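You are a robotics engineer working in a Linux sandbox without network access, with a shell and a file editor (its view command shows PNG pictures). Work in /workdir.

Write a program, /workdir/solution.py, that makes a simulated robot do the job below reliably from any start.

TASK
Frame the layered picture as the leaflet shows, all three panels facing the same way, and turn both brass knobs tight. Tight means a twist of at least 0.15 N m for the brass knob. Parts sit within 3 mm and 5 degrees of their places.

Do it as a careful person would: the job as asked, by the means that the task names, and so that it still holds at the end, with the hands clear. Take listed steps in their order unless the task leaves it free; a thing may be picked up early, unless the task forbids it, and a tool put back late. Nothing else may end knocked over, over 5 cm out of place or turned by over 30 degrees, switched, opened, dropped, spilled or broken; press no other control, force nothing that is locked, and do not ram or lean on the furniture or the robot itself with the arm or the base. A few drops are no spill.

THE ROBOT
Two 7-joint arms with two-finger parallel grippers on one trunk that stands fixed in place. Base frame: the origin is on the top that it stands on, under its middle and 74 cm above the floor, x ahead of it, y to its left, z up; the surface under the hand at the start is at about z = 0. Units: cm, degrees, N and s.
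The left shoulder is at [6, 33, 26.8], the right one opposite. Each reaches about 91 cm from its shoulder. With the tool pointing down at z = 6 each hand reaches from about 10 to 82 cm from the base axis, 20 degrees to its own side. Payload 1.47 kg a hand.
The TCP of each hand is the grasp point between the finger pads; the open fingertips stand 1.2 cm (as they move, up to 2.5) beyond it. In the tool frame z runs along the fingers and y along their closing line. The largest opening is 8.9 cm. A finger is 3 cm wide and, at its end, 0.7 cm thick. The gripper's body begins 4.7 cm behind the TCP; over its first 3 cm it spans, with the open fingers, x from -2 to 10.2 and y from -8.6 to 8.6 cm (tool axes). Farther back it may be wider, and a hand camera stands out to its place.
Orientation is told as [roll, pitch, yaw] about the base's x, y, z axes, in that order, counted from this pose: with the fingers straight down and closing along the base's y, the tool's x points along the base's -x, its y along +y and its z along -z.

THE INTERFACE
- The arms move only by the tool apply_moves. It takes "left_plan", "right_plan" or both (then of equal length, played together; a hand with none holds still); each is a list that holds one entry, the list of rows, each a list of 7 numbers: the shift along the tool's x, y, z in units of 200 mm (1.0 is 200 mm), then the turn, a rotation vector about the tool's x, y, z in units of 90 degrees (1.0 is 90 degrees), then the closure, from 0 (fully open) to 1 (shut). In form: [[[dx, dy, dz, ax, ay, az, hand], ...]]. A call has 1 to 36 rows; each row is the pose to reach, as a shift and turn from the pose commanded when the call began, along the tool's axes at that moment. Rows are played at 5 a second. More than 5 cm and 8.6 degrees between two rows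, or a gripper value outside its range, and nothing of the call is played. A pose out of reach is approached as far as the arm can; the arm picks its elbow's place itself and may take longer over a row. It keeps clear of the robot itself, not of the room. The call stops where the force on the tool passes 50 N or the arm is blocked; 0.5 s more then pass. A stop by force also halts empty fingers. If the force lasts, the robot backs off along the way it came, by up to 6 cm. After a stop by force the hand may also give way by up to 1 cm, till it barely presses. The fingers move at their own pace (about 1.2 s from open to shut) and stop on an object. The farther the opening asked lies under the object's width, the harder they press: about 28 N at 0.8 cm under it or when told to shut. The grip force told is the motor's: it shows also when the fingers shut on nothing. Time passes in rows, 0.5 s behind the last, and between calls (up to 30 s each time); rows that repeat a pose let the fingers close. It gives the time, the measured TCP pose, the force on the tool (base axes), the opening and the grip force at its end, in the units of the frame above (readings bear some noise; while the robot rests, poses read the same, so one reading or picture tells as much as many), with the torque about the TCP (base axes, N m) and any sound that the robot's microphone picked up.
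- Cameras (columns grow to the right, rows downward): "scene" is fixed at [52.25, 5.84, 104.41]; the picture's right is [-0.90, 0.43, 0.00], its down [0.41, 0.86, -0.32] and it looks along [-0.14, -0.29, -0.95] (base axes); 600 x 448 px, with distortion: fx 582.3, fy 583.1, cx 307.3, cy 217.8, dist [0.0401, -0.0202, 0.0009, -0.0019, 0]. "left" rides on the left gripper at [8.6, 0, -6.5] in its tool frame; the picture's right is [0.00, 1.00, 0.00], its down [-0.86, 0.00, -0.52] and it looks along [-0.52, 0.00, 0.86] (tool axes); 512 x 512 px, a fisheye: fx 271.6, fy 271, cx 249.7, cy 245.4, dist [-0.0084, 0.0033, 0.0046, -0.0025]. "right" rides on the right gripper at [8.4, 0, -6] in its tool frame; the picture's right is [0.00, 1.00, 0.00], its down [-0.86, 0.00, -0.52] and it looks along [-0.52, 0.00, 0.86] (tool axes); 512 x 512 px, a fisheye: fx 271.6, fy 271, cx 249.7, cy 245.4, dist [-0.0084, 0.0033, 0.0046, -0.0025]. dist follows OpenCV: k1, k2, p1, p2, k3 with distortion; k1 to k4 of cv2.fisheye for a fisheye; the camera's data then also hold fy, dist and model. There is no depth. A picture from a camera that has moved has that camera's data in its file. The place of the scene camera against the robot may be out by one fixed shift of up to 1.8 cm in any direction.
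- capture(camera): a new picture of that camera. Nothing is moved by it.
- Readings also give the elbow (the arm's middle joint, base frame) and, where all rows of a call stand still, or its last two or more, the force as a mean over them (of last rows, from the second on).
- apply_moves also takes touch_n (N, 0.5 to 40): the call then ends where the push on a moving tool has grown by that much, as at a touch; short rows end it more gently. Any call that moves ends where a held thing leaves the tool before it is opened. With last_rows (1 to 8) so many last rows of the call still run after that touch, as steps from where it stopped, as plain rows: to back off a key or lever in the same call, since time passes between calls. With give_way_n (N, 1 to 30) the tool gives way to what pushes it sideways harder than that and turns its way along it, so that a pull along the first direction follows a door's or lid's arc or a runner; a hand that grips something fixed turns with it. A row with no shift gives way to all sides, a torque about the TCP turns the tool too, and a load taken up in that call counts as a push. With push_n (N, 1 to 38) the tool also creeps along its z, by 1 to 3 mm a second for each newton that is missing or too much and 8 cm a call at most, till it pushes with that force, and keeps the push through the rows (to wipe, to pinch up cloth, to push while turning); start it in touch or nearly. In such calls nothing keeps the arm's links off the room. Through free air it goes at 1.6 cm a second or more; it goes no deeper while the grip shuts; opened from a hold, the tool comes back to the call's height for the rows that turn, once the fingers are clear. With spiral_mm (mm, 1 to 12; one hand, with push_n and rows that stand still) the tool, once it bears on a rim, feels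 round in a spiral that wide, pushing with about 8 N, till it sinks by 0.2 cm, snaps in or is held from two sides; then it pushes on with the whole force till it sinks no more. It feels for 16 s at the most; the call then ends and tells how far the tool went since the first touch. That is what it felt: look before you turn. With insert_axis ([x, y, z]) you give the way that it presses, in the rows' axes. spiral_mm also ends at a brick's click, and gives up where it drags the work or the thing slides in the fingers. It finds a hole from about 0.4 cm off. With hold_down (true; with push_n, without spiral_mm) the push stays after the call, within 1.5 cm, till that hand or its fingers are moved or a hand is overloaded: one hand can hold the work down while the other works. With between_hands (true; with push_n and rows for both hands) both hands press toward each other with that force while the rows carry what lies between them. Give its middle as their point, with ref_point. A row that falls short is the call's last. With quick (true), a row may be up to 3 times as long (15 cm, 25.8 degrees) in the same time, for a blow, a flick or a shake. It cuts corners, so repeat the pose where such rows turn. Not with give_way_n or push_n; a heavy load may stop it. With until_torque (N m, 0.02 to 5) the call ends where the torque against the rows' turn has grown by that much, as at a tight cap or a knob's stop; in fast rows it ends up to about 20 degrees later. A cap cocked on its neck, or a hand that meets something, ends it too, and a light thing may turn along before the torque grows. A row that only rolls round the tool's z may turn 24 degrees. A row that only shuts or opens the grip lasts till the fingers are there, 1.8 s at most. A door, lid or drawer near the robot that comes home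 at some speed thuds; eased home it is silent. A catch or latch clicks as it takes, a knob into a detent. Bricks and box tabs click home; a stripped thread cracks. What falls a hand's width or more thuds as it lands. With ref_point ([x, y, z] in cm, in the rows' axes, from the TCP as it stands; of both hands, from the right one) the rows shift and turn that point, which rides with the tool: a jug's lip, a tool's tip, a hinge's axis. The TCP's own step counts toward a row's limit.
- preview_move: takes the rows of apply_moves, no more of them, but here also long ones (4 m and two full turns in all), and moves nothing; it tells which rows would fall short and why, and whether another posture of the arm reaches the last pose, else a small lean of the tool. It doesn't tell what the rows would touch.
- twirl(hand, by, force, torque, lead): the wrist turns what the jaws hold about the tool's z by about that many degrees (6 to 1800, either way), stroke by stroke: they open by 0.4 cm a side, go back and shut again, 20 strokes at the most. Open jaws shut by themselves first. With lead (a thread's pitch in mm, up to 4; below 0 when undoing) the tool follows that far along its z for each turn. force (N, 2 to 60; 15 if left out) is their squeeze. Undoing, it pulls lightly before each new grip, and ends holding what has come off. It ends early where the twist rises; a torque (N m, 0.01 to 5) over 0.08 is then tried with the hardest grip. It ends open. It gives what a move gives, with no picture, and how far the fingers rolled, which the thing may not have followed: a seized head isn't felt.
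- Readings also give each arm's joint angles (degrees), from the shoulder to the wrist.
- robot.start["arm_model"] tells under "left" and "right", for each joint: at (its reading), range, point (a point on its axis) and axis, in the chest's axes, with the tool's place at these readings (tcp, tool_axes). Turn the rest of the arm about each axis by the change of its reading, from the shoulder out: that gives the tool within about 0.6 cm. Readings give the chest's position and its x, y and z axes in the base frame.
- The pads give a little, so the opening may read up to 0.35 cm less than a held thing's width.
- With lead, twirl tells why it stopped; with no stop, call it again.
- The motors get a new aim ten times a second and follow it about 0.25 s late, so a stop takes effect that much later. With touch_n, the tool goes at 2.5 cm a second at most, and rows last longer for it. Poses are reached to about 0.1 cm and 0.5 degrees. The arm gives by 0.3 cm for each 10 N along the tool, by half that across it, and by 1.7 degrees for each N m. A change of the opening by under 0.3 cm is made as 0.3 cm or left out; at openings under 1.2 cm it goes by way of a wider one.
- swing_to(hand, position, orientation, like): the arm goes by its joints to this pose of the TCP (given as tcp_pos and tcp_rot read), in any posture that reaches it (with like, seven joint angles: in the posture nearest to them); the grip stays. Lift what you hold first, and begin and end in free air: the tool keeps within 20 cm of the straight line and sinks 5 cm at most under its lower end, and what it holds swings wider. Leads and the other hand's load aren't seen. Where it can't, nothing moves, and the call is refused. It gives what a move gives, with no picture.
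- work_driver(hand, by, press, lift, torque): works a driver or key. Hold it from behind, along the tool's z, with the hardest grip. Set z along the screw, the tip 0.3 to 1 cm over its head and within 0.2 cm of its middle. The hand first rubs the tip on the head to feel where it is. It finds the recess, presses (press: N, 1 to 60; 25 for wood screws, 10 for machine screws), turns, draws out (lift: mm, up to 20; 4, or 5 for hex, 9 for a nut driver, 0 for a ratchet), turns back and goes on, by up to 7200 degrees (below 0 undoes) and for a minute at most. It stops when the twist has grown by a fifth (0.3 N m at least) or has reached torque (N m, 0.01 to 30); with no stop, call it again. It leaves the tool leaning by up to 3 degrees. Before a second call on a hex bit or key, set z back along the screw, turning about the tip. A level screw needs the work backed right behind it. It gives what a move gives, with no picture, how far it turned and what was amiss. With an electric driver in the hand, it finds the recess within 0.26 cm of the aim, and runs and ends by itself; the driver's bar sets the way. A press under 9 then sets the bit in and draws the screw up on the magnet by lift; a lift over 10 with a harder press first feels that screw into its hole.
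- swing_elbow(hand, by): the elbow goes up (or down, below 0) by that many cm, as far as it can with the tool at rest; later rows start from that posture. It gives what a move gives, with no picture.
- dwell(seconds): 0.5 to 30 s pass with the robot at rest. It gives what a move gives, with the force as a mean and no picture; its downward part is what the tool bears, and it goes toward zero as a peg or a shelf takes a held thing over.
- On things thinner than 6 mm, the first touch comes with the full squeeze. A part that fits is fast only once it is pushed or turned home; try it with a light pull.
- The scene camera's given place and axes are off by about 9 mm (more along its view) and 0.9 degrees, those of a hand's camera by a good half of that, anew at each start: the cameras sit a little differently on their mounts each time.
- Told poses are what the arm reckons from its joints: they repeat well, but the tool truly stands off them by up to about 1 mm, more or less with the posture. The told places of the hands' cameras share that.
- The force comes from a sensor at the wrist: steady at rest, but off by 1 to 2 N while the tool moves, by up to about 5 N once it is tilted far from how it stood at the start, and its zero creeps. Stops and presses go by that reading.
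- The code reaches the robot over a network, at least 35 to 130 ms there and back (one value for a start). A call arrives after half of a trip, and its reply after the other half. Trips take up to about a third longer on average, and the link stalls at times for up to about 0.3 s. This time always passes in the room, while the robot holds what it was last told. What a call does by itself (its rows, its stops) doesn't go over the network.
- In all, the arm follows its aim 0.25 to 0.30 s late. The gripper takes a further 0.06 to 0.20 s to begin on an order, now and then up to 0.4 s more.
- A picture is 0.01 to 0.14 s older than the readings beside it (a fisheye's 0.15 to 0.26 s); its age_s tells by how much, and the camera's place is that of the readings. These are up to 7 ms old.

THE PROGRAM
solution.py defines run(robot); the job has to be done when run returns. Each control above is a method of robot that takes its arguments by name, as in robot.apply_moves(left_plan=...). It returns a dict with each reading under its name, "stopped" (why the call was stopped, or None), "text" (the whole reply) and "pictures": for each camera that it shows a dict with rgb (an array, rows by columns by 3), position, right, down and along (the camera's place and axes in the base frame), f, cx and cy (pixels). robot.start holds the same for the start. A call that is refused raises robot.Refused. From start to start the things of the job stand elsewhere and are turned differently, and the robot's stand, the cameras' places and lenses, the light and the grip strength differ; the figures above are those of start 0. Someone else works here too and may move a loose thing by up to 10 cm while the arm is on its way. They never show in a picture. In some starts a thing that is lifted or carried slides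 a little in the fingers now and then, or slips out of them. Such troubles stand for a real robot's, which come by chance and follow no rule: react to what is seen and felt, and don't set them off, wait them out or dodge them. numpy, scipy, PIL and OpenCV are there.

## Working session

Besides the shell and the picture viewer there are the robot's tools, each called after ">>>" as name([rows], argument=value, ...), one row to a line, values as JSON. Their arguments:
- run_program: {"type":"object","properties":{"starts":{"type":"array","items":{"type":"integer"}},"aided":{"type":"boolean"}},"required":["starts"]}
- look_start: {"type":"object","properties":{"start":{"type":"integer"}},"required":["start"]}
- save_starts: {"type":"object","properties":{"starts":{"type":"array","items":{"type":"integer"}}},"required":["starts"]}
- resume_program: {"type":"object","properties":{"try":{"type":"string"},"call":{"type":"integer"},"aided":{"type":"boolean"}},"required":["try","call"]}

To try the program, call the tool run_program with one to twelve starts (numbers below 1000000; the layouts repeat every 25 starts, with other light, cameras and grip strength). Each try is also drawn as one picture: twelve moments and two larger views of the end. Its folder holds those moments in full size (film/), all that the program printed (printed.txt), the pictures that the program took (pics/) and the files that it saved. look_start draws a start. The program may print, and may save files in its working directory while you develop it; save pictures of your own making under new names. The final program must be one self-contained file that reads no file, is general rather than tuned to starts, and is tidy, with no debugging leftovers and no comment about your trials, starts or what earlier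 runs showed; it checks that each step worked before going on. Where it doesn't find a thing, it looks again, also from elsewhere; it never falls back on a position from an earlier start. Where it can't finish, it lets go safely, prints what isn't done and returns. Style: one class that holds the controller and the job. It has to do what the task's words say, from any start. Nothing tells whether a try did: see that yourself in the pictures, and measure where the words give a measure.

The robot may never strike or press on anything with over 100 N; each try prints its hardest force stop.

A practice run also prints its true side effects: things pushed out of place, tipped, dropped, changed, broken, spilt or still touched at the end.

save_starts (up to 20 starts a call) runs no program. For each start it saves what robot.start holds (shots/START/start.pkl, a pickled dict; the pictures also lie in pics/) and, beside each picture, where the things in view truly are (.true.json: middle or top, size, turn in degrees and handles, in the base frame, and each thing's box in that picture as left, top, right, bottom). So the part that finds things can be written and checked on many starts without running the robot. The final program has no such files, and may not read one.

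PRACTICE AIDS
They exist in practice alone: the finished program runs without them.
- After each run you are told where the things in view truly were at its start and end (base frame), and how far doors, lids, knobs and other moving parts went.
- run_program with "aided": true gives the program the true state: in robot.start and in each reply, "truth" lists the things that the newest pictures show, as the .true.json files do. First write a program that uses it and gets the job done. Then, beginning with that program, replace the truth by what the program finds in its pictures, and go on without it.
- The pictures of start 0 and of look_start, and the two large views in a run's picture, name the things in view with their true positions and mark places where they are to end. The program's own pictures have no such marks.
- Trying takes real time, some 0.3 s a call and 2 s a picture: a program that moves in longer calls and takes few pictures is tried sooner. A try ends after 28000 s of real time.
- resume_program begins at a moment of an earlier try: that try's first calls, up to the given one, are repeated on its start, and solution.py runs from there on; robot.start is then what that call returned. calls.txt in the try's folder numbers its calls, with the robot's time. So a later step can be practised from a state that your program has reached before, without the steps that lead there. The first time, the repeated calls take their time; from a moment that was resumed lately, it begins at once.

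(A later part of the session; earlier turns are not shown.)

```bash
cd /workdir && ls && wc -l src/* dev/* && cat build.sh && cat src/1_base.py
```

```text
build.sh
dev
lg.sh
mont.py
pics
runs
shots
show.py
solution.py
src
start0
t.py
t2.py
t3.py
t4.py
t5.py
tab.py
tp.py
v
   642 src/1_base.py
   272 src/2_motion.py
   317 src/3_vision.py
   127 src/4_job.py
   229 src/5_skills.py
    35 dev/ba.py
    86 dev/debug.py
    17 dev/e1.py
    20 dev/e2.py
    19 dev/e3.py
     9 dev/ed.py
   112 dev/meas.py
    30 dev/off.py
   108 dev/survey_only.py
    88 dev/x0.py
  2111 total
#!/bin/bash
# build.sh final | dev [try call] [experiment file]
cd /workdir; cat src/[1-9]*.py > solution.py
if [ "$1" != final ]; then cat dev/debug.py >> solution.py; fi
if [ -n "$2" ]; then sed -i "s/^RESUME = None/RESUME = ('$2', $3)/" solution.py; fi
if [ -n "$4" ]; then cat $4 >> solution.py; fi
python3 -c "import solution" && rm -rf __pycache__
"""Frames the layered picture: two posts, three panels, the rail and two brass knobs.

Lengths are in cm, angles in degrees, and poses are 4 x 4 matrices in the base frame.
"""
import itertools
from types import SimpleNamespace as Record

import cv2
import numpy as np
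from scipy.spatial.transform import Rotation

X, Y, Z = np.eye(3)


# ---------------------------------------------------------------- geometry

def unit(v):
    return v / np.maximum(np.linalg.norm(v, axis=-1, keepdims=True), 1e-9)


def shift(x=0.0, y=0.0, z=0.0):
    pose = np.eye(4)
    pose[:3, 3] = x, y, z
    return pose


def turn(axis, degrees):
    """The turn about the axis 'x', 'y' or 'z'; an array of angles gives an array of poses."""
    angle = np.radians(degrees)
    i, j = {'x': (1, 2), 'y': (2, 0), 'z': (0, 1)}[axis]
    pose = np.tile(np.eye(4), np.shape(angle) + (1, 1))
    pose[..., i, i] = pose[..., j, j] = np.cos(angle)
    pose[..., j, i] = np.sin(angle)
    pose[..., i, j] = -np.sin(angle)
    return pose


def make_pose(position, axes):
    pose = shift(*position)
    pose[:3, :3] = axes
    return pose


def pose_along(position, z_axis, x_hint):
    """The pose with the given z axis whose x axis is as near to the hint as can be."""
    z_axis = unit(z_axis)
    y_axis = unit(np.cross(z_axis, x_hint + np.array([1e-5, 2e-5, 3e-5])))
    return make_pose(position, np.column_stack([np.cross(y_axis, z_axis), y_axis, z_axis]))


def flat_pose(x, y, z, yaw):
    return shift(x, y, z) @ turn('z', yaw)


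def inverse(pose):
    return np.linalg.inv(pose)


def place(pose, points):
    return np.asarray(points, float) @ pose[:3, :3].T + pose[:3, 3]


def twist(step):
    """The pose for a shift and a rotation vector."""
    return make_pose(step[:3], Rotation.from_rotvec(step[3:], degrees=True).as_matrix())


def step_between(a, b):
    """The shift and rotation vector, in the axes of pose a, that lead to pose b."""
    change = inverse(a) @ b
    return np.r_[change[:3, 3], Rotation.from_matrix(change[:3, :3]).as_rotvec(degrees=True)]


def apart(a, b):
    """The distance and the angle between two poses."""
    step = step_between(a, b)
    return np.linalg.norm(step[:3]), np.linalg.norm(step[3:])


def angle_between(a, b):
    return np.degrees(np.arccos(np.clip(np.sum(unit(a) * unit(b), axis=-1), -1, 1)))


def ramp(value, zero, one):
    return np.clip((value - zero) / (one - zero), 0, 1)


def boxes(*ranges):
    """Boxes as rows of centre (3), axes (9) and half sizes (3), from their x, y and z ranges."""
    ranges = np.array(ranges, float).reshape(-1, 3, 2)
    axes = np.tile(np.eye(3).ravel(), (len(ranges), 1))
    return np.hstack([ranges.mean(2), axes, np.ptp(ranges, axis=2) / 2])


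def unpack(solid):
    return solid[..., :3], solid[..., 3:12].reshape(solid.shape[:-1] + (3, 3)), solid[..., 12:]


def place_boxes(pose, solid):
    """The boxes moved by a pose, or by each of an array of poses."""
    centre, axes, half = unpack(solid)
    centre = centre @ np.swapaxes(pose[..., :3, :3], -1, -2) + pose[..., None, :3, 3]
    axes = (pose[..., None, :3, :3] @ axes).reshape(centre.shape[:-1] + (9,))
    return np.concatenate([centre, axes, np.broadcast_to(half, centre.shape)], -1)


def grown(solid, by):
    return solid + np.r_[np.zeros(12), np.full(3, by)]


def corners(solid):
    centre, axes, half = unpack(solid)
    signs = np.array(list(itertools.product((-1, 1), repeat=3)))
    return centre[..., None, :] + (signs * half[..., None, :]) @ np.swapaxes(axes, -1, -2)


def lowest(solid):
    centre, axes, half = unpack(solid)
    return (centre[..., 2] - np.sum(np.abs(axes[..., 2, :]) * half, -1)).min(-1)


def clearance(moving, fixed, enough=4.0):
    """The least gap, up to `enough`, between each set of moving boxes and the fixed boxes."""
    gaps = np.full(len(moving), float(enough))
    centre, _, half = unpack(moving)
    radius = np.linalg.norm(half, axis=-1)
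    for middle, frame, size in zip(*unpack(fixed)):
        local = (centre - middle) @ frame
        outside = np.linalg.norm(np.maximum(np.abs(local) - size, 0), axis=-1)
        near = np.nonzero((outside - radius < gaps[:, None]) & (gaps[:, None] > -1))
        if not len(near[0]):
            continue
        _, axes, extent = unpack(moving[near])
        axes = frame.T @ axes
        own = np.swapaxes(axes, 1, 2)
        crossed = unit(np.cross(np.eye(3)[None, :, None], own[:, None]).reshape(-1, 9, 3) + 1e-7)
        tests = np.concatenate([np.broadcast_to(np.eye(3), own.shape), own, crossed], 1)
        gap = (np.abs(tests @ local[near][:, :, None]) - np.abs(tests @ axes) @ extent[:, :, None])
        np.minimum.at(gaps, near[0], (gap[..., 0] - np.abs(tests) @ size).max(1))
    return gaps


def hidden(points, eye, solid):
    """Which of the points lie behind or inside one of the boxes, as seen from the eye."""
    centre, _, half = unpack(solid)
    middle = points.mean(0)
    sight = eye - middle
    share = np.clip((centre - middle) @ sight / (sight @ sight), 0, 1)
    aside = np.linalg.norm(centre - middle - share[:, None] * sight, axis=1)
    spread = np.linalg.norm(points - middle, axis=1).max()
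    centre, axes, half = unpack(solid[aside < np.linalg.norm(half, axis=1) + spread * (1 - share)])
    start = (points - centre[:, None]) @ axes
    ray = (eye - points) @ axes + 1e-9
    first, second = (-half[:, None] - start) / ray, (half[:, None] - start) / ray
    enter, leave = np.minimum(first, second).max(2), np.maximum(first, second).min(2)
    return ((enter < leave) & (leave > 0) & (leave < 1)).any(0)


# ---------------------------------------------------------------- the robot's build

HANDS = ('right', 'left')
OTHER = {'right': 'left', 'left': 'right'}
SHOULDER = {'right': np.array([6.0, -33.0, 26.8]), 'left': np.array([6.0, 33.0, 26.8])}
SENSE = {'right': np.ones(7), 'left': np.array([-1.0, 1, -1, 1, -1, 1, -1])}
JOINT_LOW = np.array([-175.0, -116, -175, 27, -175, -95, -175])
JOINT_HIGH = np.array([175.0, 118, 175, 181, 175, 178, 175])
UPPER_ARM = np.array([5.25, 0, 29.3])
FOREARM = np.array([-7.75, 0, 34.25])
WRIST_TO_TCP = np.array([-7.6, 0, 24.68])
TOOL_DOWN = turn('y', 180)
FULL_OPENING = 8.9
PAD_MIDDLE = 1.5
HAND_CAMERA = (8.6, 0, -6.7)
LINKS = (boxes((-4.8, 4.8, -7, 7, 4, 20), (-3, 9.5, -7, 7, 20, 34)),
         boxes((-11.5, 3, -8, 8, -4, 15), (-11.7, -3.8, -5, 5, 15, 37)),
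         boxes((-4, 4, -6, 6, -4, 4), (-11.6, -3.6, -4, 4, -4.5, 6)))
TRUNK = np.vstack([boxes(-4.6, 4.6, -2.2, 2.2, 0, 7.5), boxes(-2.2, 2.2, -4.6, 4.6, 0, 4.2),
                   boxes(-3.6, 3.6, -3.6, 3.6, 0, 6), boxes(-9.8, 7.7, -3.1, 3.1, 7.2, 11),
                   place_boxes(shift(0, 0, 10) @ turn('y', -14), boxes(-2.5, 2.5, -2, 2, 0, 90))])


def fingertip(opening):
    """How far the fingertips stand beyond the TCP."""
    return np.sqrt(30.25 - (opening / 2 - 0.9) ** 2) - 2.99


def gripper_boxes(opening):
    """The gripper in the tool frame: two pads, two fingers, four links, the body, the camera."""
    tip, side = fingertip(opening), opening / 2
    limbs = [(1.5, side, side + 0.7, tip - 4.2, tip), (1.3, side + 0.1, side + 1.35, tip - 5.4, tip - 1.1),
             (1.0, side + 0.3, side + 3.2, tip - 7.2, tip - 4.7),
             (0.9, side + 2.5, 5.35 + 0.73 * side, tip - 9.2, tip - 6.0)]
    fingers = [(-x, x, s * y0, s * y1, z0, z1) for x, y0, y1, z0, z1 in limbs for s in (1, -1)]
    return boxes(*fingers, (-2.4, 2.4, -5.3, 5.3, -8.5, -4.7), (-3.7, 3.7, -5, 5, -19, -8.5),
                 (-5.8, -3, -1.8, 1.8, -12.2, -8.2), (3, 8, -0.6, 0.6, -12.6, -8.8),
                 (7.4, 10.8, -1.6, 1.6, -9.8, -6.0))


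def link_poses(hand, joints):
    """The poses of the upper arm, the forearm, the wrist and the tool for arrays of joint angles."""
    q = np.moveaxis(np.asarray(joints, float) * SENSE[hand], -1, 0)
    upper = shift(*SHOULDER[hand]) @ turn('z', q[0]) @ turn('y', q[1]) @ turn('z', q[2])
    fore = upper @ shift(*UPPER_ARM) @ turn('y', q[3])
    wrist = fore @ shift(*FOREARM) @ turn('z', q[4]) @ turn('y', q[5])
    return upper, fore, wrist, wrist @ shift(*WRIST_TO_TCP) @ turn('z', 180 + q[6])


def arm_boxes(hand, joints):
    """The moving links: upper arm (two boxes), forearm (two) and wrist (two)."""
    return np.concatenate([place_boxes(pose, link) for pose, link in zip(link_poses(hand, joints), LINKS)], -2)


def column_boxes(hand):
    """The arm's foot, column and shoulder."""
    column = [place_boxes(turn('z', yaw), boxes(-4.5, 4.5, -1.9, 1.9, 0, 21)) for yaw in (0, 45, 90, 135)]
    rest = boxes((-5.5, 5.5, -5.5, 5.5, 0, 1), (-9, 0, -2.5, 2.5, 0, 7), (-5.5, 5.5, -5.5, 5.5, 20, 32))
    return place_boxes(shift(*SHOULDER[hand][:2]), np.vstack(column + [rest]))


def all_postures(hand, tools, step):
    """Inverse kinematics over a sweep of the last joint: the tool's index and the joint angles."""
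    roll = np.arange(-168, 168.1, step)
    wrist = tools[:, None, :3, :3] @ turn('z', 180 - roll)[:, :3, :3]
    reach = tools[:, None, :3, 3] - SHOULDER[hand] - wrist @ WRIST_TO_TCP
    upper, fore = np.linalg.norm(UPPER_ARM), np.linalg.norm(FOREARM)
    bend = (np.sum(reach ** 2, -1) - upper ** 2 - fore ** 2) / (2 * upper * fore)
    index, which = np.nonzero(np.abs(bend) < 0.97)
    wrist, reach, roll = wrist[index, which], unit(reach[index, which]), roll[which]
    elbow = np.degrees(np.arccos(bend[index, which])) + angle_between(UPPER_ARM, FOREARM)
    bent = turn('y', elbow)[:, :3, :3]
    local = unit(UPPER_ARM + bent @ FOREARM)
    a, b = np.sum(reach * wrist[:, :, 2], 1), -np.sum(reach * wrist[:, :, 0], 1)
    cosine = np.sum(local * bent[:, :, 2], 1) / np.hypot(a, b)
    keep = np.repeat(np.nonzero(np.abs(cosine) < 1)[0], 2)
    index, wrist, reach, bent, local = (v[keep] for v in (index, wrist, reach, bent, local))
    pitch = np.arctan2(b, a)[keep] + np.resize([1, -1], len(keep)) * np.arccos(cosine[keep])
    along = np.cos(pitch)[:, None] * wrist[:, :, 2] - np.sin(pitch)[:, None] * wrist[:, :, 0]

    def frame(u, v):
        normal = unit(np.cross(u, v))
        return np.stack([u, normal, np.cross(u, normal)], 2)

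    arm = frame(reach, along) @ np.swapaxes(frame(local, bent[:, :, 2]), 1, 2)
    rest = np.swapaxes(arm @ bent, 1, 2) @ wrist
    lean = np.where(arm[:, 2, 0] < 0, 1, -1)
    joints = np.degrees(np.column_stack([
        np.arctan2(lean * arm[:, 1, 2], lean * arm[:, 0, 2]), lean * np.arccos(np.clip(arm[:, 2, 2], -1, 1)),
        np.arctan2(lean * arm[:, 2, 1], -lean * arm[:, 2, 0]), np.radians(elbow[keep]),
        np.arctan2(-rest[:, 0, 1], rest[:, 1, 1]), pitch, np.radians(roll[keep])]))
    joints = (joints * SENSE[hand] + 180) % 360 - 180
    inside = joint_room(joints).min(1) > 5
    return index[inside], joints[inside]


def joint_room(joints):
    return np.minimum(joints - JOINT_LOW, JOINT_HIGH - joints)


def follow(hand, joints, tools):
    """The postures next to the given ones that reach the tool poses, and which of them do."""
    scale = np.array([20, 20, 20, 1])
    for _ in range(4):
        poses = link_poses(hand, joints[:, None] + 0.01 * np.eye(8, 7, -1))[3]
        slopes = 100 * ((poses[:, 1:] - poses[:, :1]) * scale).reshape(-1, 7, 16)
        miss = ((tools - poses[:, 0]) * scale).reshape(-1, 16, 1)
        change = np.linalg.solve(slopes @ np.swapaxes(slopes, 1, 2) + 1e-4 * np.eye(7), slopes @ miss)
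        joints = joints + np.clip(change[..., 0], -15, 15)
    return joints, (np.abs(miss).max((1, 2)) < 0.1) & (joint_room(joints).min(1) > 4)


def strain(joints):
    """How awkward the postures are."""
    return ((joints[:, 2] / 50) ** 2 + 0.3 * (joints[:, 4] / 90) ** 2 + 0.5 * ramp(joints[:, 5], 20, -10)
            + np.sum(ramp(joint_room(joints), 30, 5) ** 2, 1))


def self_clearance(hand, joints, gripper):
    """The least gap that an arm, with these boxes in its tool frame, leaves to itself and its column."""
    upper, fore, wrist, tool = link_poses(hand, joints)
    gripper = place_boxes(tool, gripper)
    end = np.concatenate([place_boxes(wrist, LINKS[2]), gripper], 1)
    return np.min([clearance(np.concatenate([place_boxes(fore, LINKS[1]), end], 1), column_boxes(hand)),
                   clearance(place_boxes(inverse(upper), end), LINKS[0]),
                   clearance(place_boxes(inverse(fore), gripper), LINKS[1]) + 2], 0)


# ---------------------------------------------------------------- the things' shapes

# What tells a surface from its surroundings: weights of the logarithms of red, green and blue.
NONE, ANY, BLACK, PALE, BRASS, WOOD, GREEN, BLUE, PINK = range(9)
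CONTRAST = np.array([[0, 0, 0], [0, 0, 0], [-0.3, -0.5, -0.2], [0.7, 0, 0.5], [0.7, 0.1, -0.8],
                     [1.0, 0.3, -0.7], [-0.6, 0.4, -0.5], [-0.7, 0, 0.7], [0.7, -1.4, 0.7]])

PLINTH_TOP = 2.8
SOCKET = 9.7
POST_HEIGHT = 12.5
STUD_TOP = 15.1
TENON = 1.5
GROOVE_PITCH = 1.4
RAIL_HEIGHT = 1.6
PANEL_HALF = 9.05
RACK_FLOOR = 1.0
RACK_TOP = 2.4
RACK_PITCH = 5.25
SLOTS = np.array([flat_pose(0, k * RACK_PITCH, RACK_FLOOR, yaw) for k in (-1, 0, 1) for yaw in (0, 180)])
KNOB_BASE = -1.2
KNOB_PROFILE = np.array([(1.08, -1.2), (1.28, -0.94), (1.28, 0.1), (1.06, 0.58), (0.93, 0.84),
                         (0.75, 1.04), (0.52, 1.19), (0.27, 1.27), (0, 1.3)])


def panel_top(name, x):
    """The height of a panel's upper edge along its length."""
    mean, swing, crest, wave = {'meadow': (4.9, 0.5, 0, 9.05), 'hills': (7.5, 1.3, -4.3, 13.6),
                                'sky': (12.4, 0, 0, 1)}[name]
    return mean + swing * np.cos(2 * np.pi * (x - crest) / wave)


def edge(a, b, first, second, outline, crease, spacing=0.8, weight=1.0):
    """Samples of the edge between two faces: point, direction, the faces' normals, the contrast
    where it is an outline, the contrast where both faces are seen, and the length it stands for."""
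    a, b = np.array(a, float), np.array(b, float)
    length = np.linalg.norm(b - a)
    count = max(1, round(length / spacing))
    points = a + ((np.arange(count) + 0.5) / count)[:, None] * (b - a)
    rest = np.r_[unit(b - a), first, second, outline, crease, weight * length / count]
    return np.hstack([points, np.tile(rest, (count, 1))])


def box_edges(ranges, outline, crease, spacing=0.8, skip=None, top=None):
< truncated lines 374-396 >
...p.column_stack([x + radius * np.cos(angles), radius * np.sin(angles), np.full(count, z)])


def plinth_shape():
    body = (-12.5, 12.5, -4.25, 4.25, 0, PLINTH_TOP)
    rim = np.array([(0.635, 1.535, 0), (-0.635, 1.535, 0), (-0.635, -1.535, 0), (0.635, -1.535, 0)])
    sockets = [hole_edges(rim + (x, 0, PLINTH_TOP), Z, PALE) for x in (SOCKET, -SOCKET)]
    return Record(solid=boxes(body), edges=np.vstack([box_edges(body, PALE, NONE, 1, -Z, PALE)] + sockets))


def post_shape():
    tenon = (-0.6, 0.6, -1.5, 1.5, -TENON, 0)
    walls = [-2.3, -1.75, -1.05, -0.35, 0.35, 1.05, 1.75, 2.3]
    rows = [box_edges((-0.8, 1.2, -2.3, 2.3, 0, POST_HEIGHT), BLACK, NONE, skip=X),
            box_edges(tenon, ANY, NONE, skip=Z)]
    for k, y in enumerate(walls):
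        side, outer = (Y if k % 2 else -Y), k in (0, 7)
        rows.append(edge((1.2, y, 0), (1.2, y, POST_HEIGHT), X, side, BLACK, NONE) if outer else
                    edge((1.2, y, 0), (1.2, y, POST_HEIGHT), X, side, NONE, ANY, 1.5, 0.4))
        for z, end in ((0, -Z), (POST_HEIGHT, Z)) if k < 7 else ():
            x = 0.6 if k % 2 else 1.2
            rows.append(edge((x, y, z), (x, walls[k + 1], z), end, X, BLACK, NONE))
    ribs = [(0.5, 1.2, walls[k], walls[k + 1], 0, POST_HEIGHT) for k in (0, 2, 4, 6)]
    return Record(edges=np.vstack(rows), solid=boxes(
        (-0.8, 0.6, -2.3, 2.3, 0, POST_HEIGHT), tenon, (-0.2, 0.2, -0.2, 0.2, POST_HEIGHT, STUD_TOP), *ribs))


def rail_shape():
    body = (-11.3, 11.3, -2.3, 2.3, -RAIL_HEIGHT / 2, RAIL_HEIGHT / 2)
    holes = [hole_edges(circle(x, s * RAIL_HEIGHT / 2, 0.4)[::s], s * Z, PALE)
             for x in (SOCKET, -SOCKET) for s in (1, -1)]
    return Record(solid=boxes(body), edges=np.vstack([box_edges(body, BLACK, NONE, 1)] + holes))


def panel_shape(name, paint):
    """A panel stands on its origin, with the painted face toward -y."""
    xs = np.linspace(-PANEL_HALF, PANEL_HALF, 25)
    rim = [(-PANEL_HALF, 0)] + list(zip(xs, panel_top(name, xs))) + [(PANEL_HALF, 0), (-PANEL_HALF, 0)]
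    rows = []
    for (x0, z0), (x1, z1) in zip(rim, rim[1:]):
        out = unit(np.array([z0 - z1, 0, x1 - x0]))
        rows += [edge((x0, -0.2, z0), (x1, -0.2, z1), -Y, out, WOOD if out[2] > 0.5 else ANY, paint),
                 edge((x0, 0.2, z0), (x1, 0.2, z1), Y, out, *((WOOD, BLACK) if out[2] > 0.5 else (BRASS, NONE)))]
    for x, end in ((PANEL_HALF, X), (-PANEL_HALF, -X)):
        for z, face in ((panel_top(name, x), Z), (0, -Z)):
            rows.append(edge((x, -0.1, z), (x, 0.1, z), face, end, BRASS, PALE, 0.07, 20))
    slices = [(a, b, -0.2, 0.2, 0, panel_top(name, np.linspace(a, b, 5)).min())
              for a, b in zip(xs[::3], xs[3::3])]
    return Record(solid=boxes(*slices), edges=np.vstack(rows))


def leaflet_shape():
    lean, sheet = shift(0, -9.7, 0.4) @ turn('x', -30), (-21, 21, 0, 0.2, 0, 30.2)
    rows = box_edges(sheet, PALE, NONE, 3)
    rows[:, :12] = (rows[:, :12].reshape(-1, 3) @ lean[:3, :3].T).reshape(-1, 12)
    rows[:, :3] += lean[:3, 3]
    prop = boxes((-19, 19, -9, 9.7, 0, 0.5), (-17, 17, -2, 9, 0, 12), (-17, 17, 3.5, 7, 12, 22))
    return Record(solid=np.vstack([place_boxes(lean, boxes(sheet)), prop]), edges=rows)


def stand_shape(base, block):
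    return Record(solid=boxes(base, block), edges=np.vstack(
        [box_edges(base, BRASS, NONE, 1.5, top=PALE), box_edges(block, NONE, NONE, 1.5, -Z, PALE)]))


def round_edges(kind, eye):
    """The outlines of the round shapes, which depend on where they are seen from."""
    if kind == 'post':
        side = unit(np.cross(Z, eye))
        far, top = np.cross(Z, side), STUD_TOP * Z
        return [edge(0.3 * s + (POST_HEIGHT + 0.2) * Z, 0.3 * s + top - 0.2 * Z, s - far, s + far,
                     BRASS, NONE, 0.45, 2) for s in (side, -side)] + [
            edge(top + 0.24 * s - 0.05 * side, top + 0.24 * s + 0.05 * side, Z, s, BRASS, NONE, 1, 10)
            for s in (far, -far)]
    if kind != 'knob':
        return []
    frame = pose_along(np.zeros(3), eye, X)
    sight, out = frame[:3, 2], unit(place(frame, circle(0, 0, 1, 32)))
    normal = unit(out + sight * 1.25 / np.linalg.norm(eye))
    radial = unit(normal * (1, 1, 0))
    extent = np.column_stack([np.sum(normal * radial, 1), normal[:, 2]]) @ KNOB_PROFILE.T
    radius, height = KNOB_PROFILE[extent.argmax(1)].T
    outline = np.hstack([radial * radius[:, None] + Z * height[:, None], np.cross(sight, out),
                         normal + sight, normal - sight, np.tile([BRASS, NONE, 0.3], (len(out), 1))])
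    return [outline] + ([hole_edges(circle(0, KNOB_BASE, 0.33)[::-1], -Z, ANY, weight=1)]
                        if sight[2] < -0.45 else [])


PANELS = ('meadow', 'hills', 'sky')
SHAPES = {
    'plinth': plinth_shape(), 'post': post_shape(), 'rail': rail_shape(), 'leaflet': leaflet_shape(),
    'meadow': panel_shape('meadow', GREEN), 'hills': panel_shape('hills', BLUE), 'sky': panel_shape('sky', PINK),
    'knob': Record(solid=boxes((-1.15, 1.15, -1.15, 1.15, KNOB_BASE, 0.3), (-0.7, 0.7, -0.7, 0.7, 0, 1.15)),
                   edges=np.zeros((0, 15))),
    'board': stand_shape((-12.5, 12.5, -11, 11, 0, 0.8), (-7.5, 7.5, 4.25, 9.75, 0.8, 2.6)),
    'rack': stand_shape((-10.75, 10.75, -8, 8, 0, RACK_FLOOR), (-10, 10, -7.25, 7.25, RACK_FLOOR, RACK_TOP)),
}


def new_thing(kind, pose, base=None):
    """A thing may sit in a base, or be in a hand, which holds it at a pose in the tool frame."""
    return Record(kind=kind, pose=pose, base=base, hand=None, hold=None, misses=0, done=False)


def in_rack(thing):
    return thing.base is not None and thing.base.kind == 'rack'


def slot_of(panel):
    """The pose that a panel in the rack has if it stands upright."""
    return min(panel.base.pose @ SLOTS, key=lambda pose: sum(apart(pose, panel.pose)))


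def solid_of(thing):
    return place_boxes(thing.pose, SHAPES[thing.kind].solid)


def middle_of(thing):
    points = corners(SHAPES[thing.kind].solid).reshape(-1, 3)
    return place(thing.pose, (points.min(0) + points.max(0)) / 2)


# ---------------------------------------------------------------- grasps

SPINS = turn('z', np.arange(0, 360, 30))


def new_grasp(point, side, lean, depth, width, cost, slide=0.0, exact=True):
    """A grasp from above, turned by `side` and leaned about the closing line, whose fingertips
    stand `depth` beyond the point. Its pose is the tool's in the frame of the thing. Only an exact
    one will do for fitting the thing into the frame."""
    pose = (shift(*point) @ turn('z', side) @ TOOL_DOWN @ turn('y', lean)
            @ shift(slide, 0, depth - fingertip(width)))
    opening = width + (0.9 if width < 1 else 1.4)
    return Record(pose=pose, width=width, opening=opening, cost=cost, exact=exact,
                  solid=np.vstack([gripper_boxes(opening), gripper_boxes(width)[:2]]))


def post_grasps():
    for side, lean, height in itertools.product((0, 90, 180, 270), range(-105, 106, 15), (10.5, 8.5, 6)):
        width = 2.0 if side % 180 else 4.6
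        cost = abs(lean) / 150 + 0.6 * (lean > 20) + 0.2 * (width < 3) + 0.1 * abs(height - 9)
        yield new_grasp((0.2, 0, height), side, lean, 1.5, width, cost)
        if abs(lean) >= 30 and width > 3:
            depth = (0.7 - 1.5 * abs(np.cos(np.radians(lean)))) / abs(np.sin(np.radians(lean)))
            yield new_grasp((0.2, 0, height), side, lean, depth, width, cost + 0.8 - 0.4 * depth)


def panel_grasps(name):
    """A panel's pose in the fingers can be seen only if the camera looks at its end from outside."""
    for side, lean, x, overlap in itertools.product((0, 180), range(-50, 51, 10), np.arange(-6, 6.1, 0.75), (1.5, 2.7)):
        cost = abs(lean) / 40 + abs(x) / 4 + 0.8 * (2.7 - overlap)
        grasp = new_grasp((x, 0, panel_top(name, x) - overlap + 1), side, lean, 1.0, 0.4, cost)
        grasp.exact = abs(place(grasp.pose, HAND_CAMERA)[0]) > PANEL_HALF + 1.5
        yield grasp


def rail_grasps():
    for side, lean, x in itertools.product((0, 180), range(-45, 46, 15), (0, -2, 2, -4, 4, -6, 6)):
        depth = (0.5 - 1.5 * abs(np.sin(np.radians(lean)))) / np.cos(np.radians(lean))
        yield new_grasp((x, 0, 0), side, lean, depth, 4.6, abs(lean) / 40 + abs(x) / 4)


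def knob_grasps():
    yield new_grasp((0, 0, -0.85), 0, 0, 0, 2.55, 0)
    for lean, slide in itertools.product(range(-165, 181, 15), (-0.7, -0.35, 0, 0.35, 0.7)):
        depth = 0.15 + 0.6 * ramp(abs(abs(lean) - 90), 50, 0)
        yield new_grasp((0, 0, -0.5), 0, lean, depth, 2.55, 0.5 + abs(slide) / 2, slide, False)


def usable_grasps(kind, grasps):
    """Those of the grasps in which only the fingers are near the thing."""
    grasps = list(grasps)
    bodies = np.array([place_boxes(grasp.pose, grasp.solid[8:13]) for grasp in grasps])
    return list(itertools.compress(grasps, clearance(bodies, SHAPES[kind].solid) > 0.5))


GRASPS = {kind: usable_grasps(kind, grasps) for kind, grasps in [
    ('post', post_grasps()), ('rail', rail_grasps()), ('knob', knob_grasps()),
    *[(name, panel_grasps(name)) for name in PANELS]]}


def new_spot(base, poses, depth=0.0, drops=(0,), final=False):
    """A place for a thing: poses that are all as good, in the frame of a base or of the room, how
    deep it sits there, and the heights from which it may be let go."""
    return Record(base=base, depth=depth, final=final, poses=[shift(z=drop) @ pose for drop in drops for pose in poses],
                  drops=np.repeat(drops, len(poses)), costs=2 * np.sqrt(np.repeat(drops, len(poses))))


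def spot_pose(spot, pose):
    return pose if spot.base is None else spot.base.pose @ pose


def way_out(tools, depth):
    """The poses through which the tool leaves with a thing that sits so deep: up, then away."""
    risen = shift(z=depth + 0.7) @ tools
    return risen, shift(z=4) @ risen if depth else risen @ shift(z=-6)


# ---------------------------------------------------------------- pictures

# Where the survey looks from: hand, distance and bearing from its shoulder, height, turn of the tool.
SURVEY = (('right', 46, -48, 40, -40), ('left', 46, -50, 40, 0), ('left', 34, -60, 40, 60),
          ('left', 34, -35, 40, 30), ('right', 60, -38, 36, 0), ('right', 60, -15, 36, 0),
          ('right', 36, -25, 40, 100), ('right', 42, 25, 40, 0), ('right', 32, 0, 40, -30))
CELL = 0.5
GRID = np.stack(np.meshgrid(np.arange(-25, 105, CELL), np.arange(-105, 45, CELL)), -1).astype(np.float32)

# How far a fit may move a thing: three shifts and three turns, as standard deviations.
LOOSE = (1.0, 1.0, 0.6, 8.0, 8.0, 10.0)
FLAT = (1.5, 1.5, 0.01, 0.02, 0.02, 10.0)
GRIPPED = (0.8, 0.05, 0.8, 1.0, 8.0, 1.0)
LEVEL = (0.5, 0.08, 0.01, 1.0, 0.05, 1.0)
SLOTTED = (0.08, 0.04, 0.01, 1.5, 0.03, 0.2)
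KNOWN = (0.07, 0.07, 0.05, 0.3, 0.4, 0.3)


def project(lens, camera, points):
    """The pixels at which a fisheye camera at the given pose sees the points."""
    local = (points - camera[:3, 3].astype(points.dtype)) @ camera[:3, :3].astype(points.dtype)
    aside = np.hypot(local[..., 0], local[..., 1]) + 1e-9
    angle = np.minimum(np.arctan2(aside, local[..., 2]), 1.4)
    k, square = [float(v) for v in lens['dist']], angle * angle
    scale = angle * (1 + square * (k[0] + square * (k[1] + square * (k[2] + square * k[3])))) / aside
    return np.stack([lens['cx'] + lens['f'] * scale * local[..., 0],
                     lens['cy'] + lens['fy'] * scale * local[..., 1]], -1)


def sample(image, pixels, how=cv2.INTER_LINEAR):
    """The image's values at a list or a table of pixels; 0 outside."""
    values = cv2.remap(image, np.array(pixels, np.float32, ndmin=3), None, how)
    return values[0] if pixels.ndim == 2 else values


def materials(rgb):
    """How much each pixel looks like each material, with the table top as the colour reference."""
    image = cv2.GaussianBlur(rgb.astype(np.float32), (0, 0), 0.8) + 4
    r, g, b = np.moveaxis(image, 2, 0)
    top = (g * g > 1.22 * r * b) & (g > b) & (g > r) & (r > 0.55 * g) & (b > 0.6 * g) & (g > 45)
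    tone = np.log(image / (np.percentile(image[top], 65, axis=0) if top.sum() > 500 else (118, 145, 122)))
    light, red, blue = tone[..., 1], tone[..., 0] - tone[..., 1], tone[..., 2] - tone[..., 1]
    table = ramp(np.hypot(red, blue), 0.13, 0.07) * ramp(light, -1.25, -0.95)
    floor = ramp(red, 0.33, 0.39) * ramp(np.abs(blue), 0.12, 0.08) * ramp(light, -1.2, -1.0)
    grey = ramp(blue, 0.08, 0.12) * ramp(red, 0.36, 0.3) * ramp(light, -0.15, -0.35)
    found = dict(
        table=table, floor=floor,
        black=np.maximum(grey, ramp(light, -0.8, -1.05) * (1 - table) * (1 - floor))
        * ramp(blue, 0.4, 0.3) * ramp(blue, -0.45, -0.3),
        pale=ramp(np.abs(red - 0.26), 0.11, 0.07) * ramp(np.abs(blue - 0.05), 0.12, 0.08) * ramp(light, -0.4, -0.2),
        wood=ramp(red, 0.27, 0.33) * ramp(blue, -0.08, -0.14) * ramp(blue, -0.48, -0.38) * ramp(light, -1.2, -1),
        brass=ramp(red, 0.15, 0.27) * ramp(red, 0.85, 0.75) * ramp(blue, -0.35, -0.45),
        meadow=ramp(red, 0.3, 0.2) * ramp(blue, -0.25, -0.4),
        hills=ramp(blue, 0.35, 0.5),
        sky=ramp(red, 0.42, 0.5) * ramp(blue, 0.06, 0.12))
    return {name: (255 * share).astype(np.uint8) for name, share in found.items()}


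def patch_kernel(patches, yaw, cell):
    """A filter that sums the weighted means over rectangles (weight, x, y, length, width)."""
    reach = int(max(np.hypot(abs(x) + a / 2, abs(y) + b / 2) for _, x, y, a, b in patches) / cell) + 1
    steps = np.arange(-reach, reach + 1) * cell
    local = np.stack(np.meshgrid(steps, steps), -1) @ turn('z', yaw)[:2, :2]
    kernel = np.zeros(local.shape[:2], np.float32)
    for weight, x, y, length, width in patches:
        inside = ramp((np.abs(local - (x, y)) - (length / 2, width / 2)).max(-1), cell / 2, -cell / 2)
        kernel += weight * inside / inside.sum()
    return kernel


def framed(length, width, rim=1.5, weight=0.6):
    """A rectangle that counts for a match, within a frame that counts against it."""
    x, y = (length + rim) / 2 + 0.5, (width + rim) / 2 + 0.5
    return [(1, 0, 0, length, width)] + [patch for s in (1, -1) for patch in (
        (-weight / 4, s * x, 0, rim, width), (-weight / 4, 0, s * y, length, rim))]


def best_matches(layers, yaws, least, count, thin=1, spacing=3.0):
    """The best places (x, y, yaw) for patterns of patches on plan maps."""
    grid = GRID[::thin, ::thin]
    scores = np.array([sum(cv2.filter2D(plan[::thin, ::thin], -1, patch_kernel(patches, yaw, CELL * thin),
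                                        borderType=cv2.BORDER_CONSTANT) for plan, patches in layers)
                       for yaw in yaws])
    best, which = scores.max(0), scores.argmax(0)
    found = []
    while len(found) < count and best.max() > least:
        cell = np.unravel_index(best.argmax(), best.shape)
        found.append((*grid[cell].astype(float), yaws[which[cell]]))
        best[np.linalg.norm(grid - grid[cell], axis=-1) < spacing] = -1
    return found
```

```bash
cd /workdir && cat src/2_motion.py
```

```text
class PictureFramer:
    """The robot's controller and its job. A step that doesn't work raises a RuntimeError."""

    def __init__(self, robot):
        self.robot = robot
        self.reading = robot.start
        self.closure = dict.fromkeys(HANDS, 0.0)
        self.parked = set()
        self.mount = {}
        self.calibrated = set()
        self.things = []
        self.wall = boxes()
        self.table = np.ones(GRID.shape[:2], bool)
        self.bare = ~self.table

    def all_of(self, *kinds):
        return [thing for thing in self.things if thing.kind in kinds]

    def family(self, thing):
        """The thing and all that sits in it."""
        return [thing] + [other for other in self.things if other.base is thing]

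    def others(self, things):
        return [other for other in self.things if not any(other is thing for thing in things)]

    def relocate(self, thing, pose):
        change = pose @ inverse(thing.pose)
        for member in self.family(thing)[1:]:
            member.pose = change @ member.pose
        thing.pose = pose

    # ------------------------------------------------------------ moving

    def tool(self, hand):
        axes = Rotation.from_euler('xyz', self.reading[hand + '_tcp_rot'], degrees=True).as_matrix()
        return make_pose(self.reading[hand + '_tcp_pos'], axes) @ TOOL_DOWN

    def width(self, hand):
        return self.reading[hand + '_grip_width']

    def joints(self, hand):
        return np.array(self.reading[hand + '_joint angles'], float)

    def held(self, hand):
        return [thing for thing in self.things if thing.hand == hand]

    def hand_solid(self, hand):
        """The gripper and what it holds, in the tool frame."""
        return np.vstack([gripper_boxes(self.width(hand))] + [
            place_boxes(thing.hold, SHAPES[thing.kind].solid) for thing in self.held(hand)])

    def arm_solid(self, hand):
        return np.vstack([column_boxes(hand), arm_boxes(hand, self.joints(hand)),
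                          place_boxes(self.tool(hand), self.hand_solid(hand))])

    def obstacles(self, hand, ignore=()):
        things = [solid_of(thing) for thing in self.others([*ignore, *self.held(hand)])]
        return np.vstack([TRUNK, self.wall, column_boxes(OTHER[hand])] + things)

    def note(self, reply):
        """Takes in a reply's readings. True if the call ran to its end."""
        self.reading = reply
        for hand in HANDS:
            for thing in self.held(hand):
                thing.pose = self.tool(hand) @ thing.hold
                if self.width(hand) < 0.6 * thing.grasp.width:
                    thing.hand = None
                    raise RuntimeError(f'the {thing.kind} slipped out of the fingers')
        return not reply['stopped']

    def play(self, hand, path, **options):
        """Plays a row for each pose of the path. True if nothing stopped it."""
        for first in range(0, len(path), 36):
            rows = [(step_between(self.tool(hand), pose) / (20, 20, 20, 90, 90, 90)).tolist() + [self.closure[hand]]
                    for pose in path[first:first + 36]]
            if not self.note(self.robot.apply_moves(**{hand + '_plan': [rows]}, **options)):
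                return False
        return True

    def glide(self, hand, *poses, pace=3.5, **options):
        """Moves in straight lines through the poses, by `pace` cm a row. True if nothing stopped it."""
        path, last = [], self.tool(hand)
        for pose in poses:
            step = step_between(last, pose)
            count = int(max(np.linalg.norm(step[:3]), np.linalg.norm(step[3:]) / 2.3) / pace) + 1
            path += [last @ twist(step * k / count) for k in range(1, count + 1)]
            last = pose
        return self.play(hand, path, **options)

    def move(self, hand, *poses, **options):
        """Glides through free air."""
        if not self.glide(hand, *poses, **options) or apart(self.tool(hand), poses[-1])[0] > 0.6:
            raise RuntimeError(f'the {hand} hand did not get through: {self.reading["stopped"] or "out of reach"}')

    def grip(self, hand, opening):
        closure = float(1 - opening / FULL_OPENING)
        if closure != self.closure[hand]:
            self.closure[hand] = closure
            self.play(hand, [self.tool(hand)])

    def swing(self, hand, joints):
        """Goes to the posture by the joints; in halves if that is far from straight, or is refused."""
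        postures = np.linspace(self.joints(hand), joints, 3)
        tools = link_poses(hand, postures)[3]
        first, middle, last = tools[:, :3, 3]
        if np.linalg.norm(middle - (first + last) / 2) < 12 and middle[2] > min(first[2], last[2]) - 2:
            angles = Rotation.from_matrix((tools[2] @ TOOL_DOWN)[:3, :3]).as_euler('xyz', degrees=True)
            try:
                if self.note(self.robot.swing_to(hand=hand, position=last.tolist(), orientation=angles.tolist(),
                                                 like=joints.tolist())):
                    return
                raise RuntimeError(f'the {hand} arm was stopped: {self.reading["stopped"]}')
            except self.robot.Refused:
                if np.ptp(postures, axis=0).max() < 12:
                    raise
        self.swing(hand, postures[1])
        self.swing(hand, joints)

    def travel(self, hand, joints):
        """Takes the arm to the posture, clear of everything."""
        self.park(OTHER[hand])
        self.parked.discard(hand)
        self.take_route(hand, joints)

    def take_route(self, hand, joints):
        for refusals in range(5):
            route = next(itertools.islice(self.routes(hand, joints), 2 * refusals, None), None)
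            if route is None:
                break
            try:
                for posture, straight in route:
                    if straight:
                        self.move(hand, link_poses(hand, posture)[3])
                    else:
                        self.swing(hand, posture)
                return
            except self.robot.Refused:
                continue
        raise RuntimeError(f'no free way was found for the {hand} arm')

    def park(self, hand):
        """Folds the arm up, away from the work."""
        if hand in self.parked:
            return
        tools = np.array([self.ready_pose(hand, 28, azimuth, 40) for azimuth in range(-120, 121, 10)])
        costs, postures = self.postures(hand, [tools], self.hand_solid(hand), self.obstacles(hand), 2.5)
        work = np.array([thing.pose[:3, 3] for thing in self.others(self.all_of('leaflet'))] + [SHOULDER[OTHER[hand]]])
        costs -= np.linalg.norm(tools[:, None, :2, 3] - work[:, :2], axis=2).min(1).clip(0, 38) / 10
        costs += np.abs(postures - self.joints(hand))[:, 0] / 500
        self.take_route(hand, postures[costs.argmin()])
        self.parked.add(hand)

    @staticmethod
    def ready_pose(hand, radius, azimuth, height, spin=0):
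        """A pose with the tool pointing down, at a distance and a bearing from the shoulder."""
        return flat_pose(*SHOULDER[hand][:2], height, azimuth) @ flat_pose(radius, 0, 0, 180 + spin) @ TOOL_DOWN

    # ------------------------------------------------------------ planning

    def postures(self, hand, stages, gripper, obstacles, margin):
        """For tool poses that run through the stages, the cost (infinite if it can't be done)
        and the posture at the last stage."""
        count = len(stages[0])
        gripper = np.broadcast_to(gripper, (count,) + gripper.shape[-2:])
        gaps = np.full(count, 4.0)
        for tools in stages + [(a + b) / 2 for a, b in zip(stages, stages[1:])]:
            free = gaps > margin
            solid = place_boxes(tools[free], gripper[free])
            gaps[free] = np.min([gaps[free], clearance(solid, obstacles, margin + 1), lowest(solid)], 0)
        index, joints = all_postures(hand, stages[0][gaps > margin], 8)
        index, cost = np.nonzero(gaps > margin)[0][index], strain(joints)
        order = np.lexsort((cost, index))
        rank = np.arange(len(order)) - np.searchsorted(index[order], index[order])
        costs, postures = np.full(count, np.inf), np.zeros((count, 7))
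        for batch in (order[rank < 2], order[(rank >= 2) & (rank % 2 == 0)]):
            batch = batch[cost[batch] + 1 < costs[index[batch]]]
            which, posture, total = index[batch], joints[batch], cost[batch]
            for tools in stages:
                posture, reached = follow(hand, posture, tools[which])
                arm = arm_boxes(hand, posture)
                room = np.min([clearance(arm, obstacles) - 1, lowest(arm) - 1,
                               self_clearance(hand, posture, gripper[which])], 0)
                total = np.maximum(total, strain(posture) + 2 * ramp(room, 2.5, 0))
                which, posture, total = (v[reached & (room > 0)] for v in (which, posture, total))
            for k in np.argsort(-total):
                if total[k] < costs[which[k]]:
                    costs[which[k]], postures[which[k]] = total[k], posture[k]
        return costs + ramp(gaps, margin + 0.7, margin), postures

    def routes(self, hand, goal):
        """Clear routes to the posture, the shortest first: straight up, by the joints, straight down.
        A route is a list of postures, each with whether the tool goes there in a straight line."""
        start, gripper = self.joints(hand), self.hand_solid(hand)
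        obstacles = np.vstack([self.obstacles(hand), grown(self.arm_solid(OTHER[hand]), 1)])

        def room(postures):
            solid = np.concatenate([arm_boxes(hand, postures), place_boxes(link_poses(hand, postures)[3], gripper)], 1)
            return solid[..., :3], np.min([clearance(solid, obstacles, 3), lowest(solid),
                                           self_clearance(hand, postures, gripper) + 1.5], 0)

        ends, end_room = room(np.array([start, goal]))

        def clear(first, last):
            places, gaps = room(np.linspace(first, last, int(np.abs(last - first).max() / 3) + 3)[1:])
            gone = np.linalg.norm(places[:, None] - ends, axis=3).max(2)
            return np.all(gaps > np.minimum(2.5, (np.minimum(end_room * 0.8, end_room - 0.1) + 0.06 * gone).min(1)))

        def lifts(posture):
            found = [posture]
            while len(found) < 7:
                higher, reached = follow(hand, found[-1][None], shift(z=5) @ link_poses(hand, found[-1])[3])
                if not reached[0] or not clear(found[-1], higher[0]):
                    break
                found.append(higher[0])
            return found

        def length(*postures):
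            return np.linalg.norm(np.diff(postures, axis=0) * (1, 1, 1, 1, 0.6, 0.6, 0.4), axis=1).sum()

        pairs = sorted(itertools.product(lifts(start), lifts(goal)), key=lambda pair: length(start, *pair, goal))
        chance = np.random.default_rng(0)
        detours = [(up, (up + down) / 2 + chance.normal(0, spread, 7), down)
                   for spread in np.linspace(10, 50, 300) for up, down in [pairs[chance.integers(len(pairs))]]]
        for route in pairs + detours:
            if all(joint_room(via).min() > 5 and room(via[None])[1][0] > 2.5 for via in route[1:-1]) and all(
                    clear(a, b) for a, b in zip(route, route[1:])):
                yield ([(route[0], True)] * (route[0] is not start) + [(posture, False) for posture in route[1:]]
                       + [(goal, True)] * (route[-1] is not goal))

    def ways(self, thing, spot, hand, grasps, margin=0.12):
        """For each grasp that can do it, the best way to take the thing from the spot or set it there."""
        if not grasps:
            return []
        tools = np.array([spot_pose(spot, pose) @ grasp.pose for pose in spot.poses for grasp in grasps])
        gripper = np.array([grasp.solid for grasp in grasps] * len(spot.poses))
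        costs, postures = self.postures(hand, [tools, *way_out(tools, spot.depth)], gripper,
                                        self.obstacles(hand, [thing]), margin)
        middles = np.repeat([middle_of(new_thing(thing.kind, spot_pose(spot, pose))) for pose in spot.poses], len(grasps), 0)
        costs += 0.15 * np.abs(np.cross(middles - (tools @ (0, 0, PAD_MIDDLE, 1))[:, :3], tools[:, :3, 1])[:, 2])
        costs = costs.reshape(len(spot.poses), -1) + np.array(spot.costs)[:, None]
        return [Record(cost=costs[k, g] + grasp.cost / 2, hand=hand, grasp=grasp, spot=spot, pose=spot.poses[k],
                       drop=spot.drops[k], joints=postures[k * len(grasps) + g])
                for g, (grasp, k) in enumerate(zip(grasps, costs.argmin(0))) if costs[k, g] < np.inf]

    def transfers(self, thing, source, targets):
        """For each target that can be reached, the cheapest pair of ways that takes the thing there."""
        found = {}
        for hand in HANDS:
            effort = 0.7 * (hand in self.parked) + 1.0 * (hand not in self.calibrated)
            picks = sorted(self.ways(thing, source, hand, GRASPS[thing.kind]), key=lambda way: way.cost)[:200]
            picks = {id(way.grasp): way for way in picks}
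            for k, target in enumerate(targets):
                grasps = [way.grasp for way in picks.values() if way.grasp.exact or not target.final]
                for put in self.ways(thing, target, hand, grasps):
                    pick = picks[id(put.grasp)]
                    transfer = Record(cost=effort + pick.cost + put.cost, pick=pick, put=put)
                    if k not in found or transfer.cost < found[k].cost:
                        found[k] = transfer
        return sorted(found.values(), key=lambda transfer: transfer.cost)

    def plan(self, thing, source, goals, rests, regrasps):
        """The first transfer of the cheapest series that takes the thing to a goal, or None."""
        options = self.transfers(thing, source, goals)[:1]
        if regrasps and not (options and options[0].cost < 6):
            for transfer in self.transfers(thing, source, rests)[:6]:
                onward = self.plan(thing, transfer.put.spot, goals, rests, regrasps - 1)
                if onward:
                    transfer.cost += 2.5 + onward.cost
                    options.append(transfer)
        return min(options, key=lambda transfer: transfer.cost, default=None)
```

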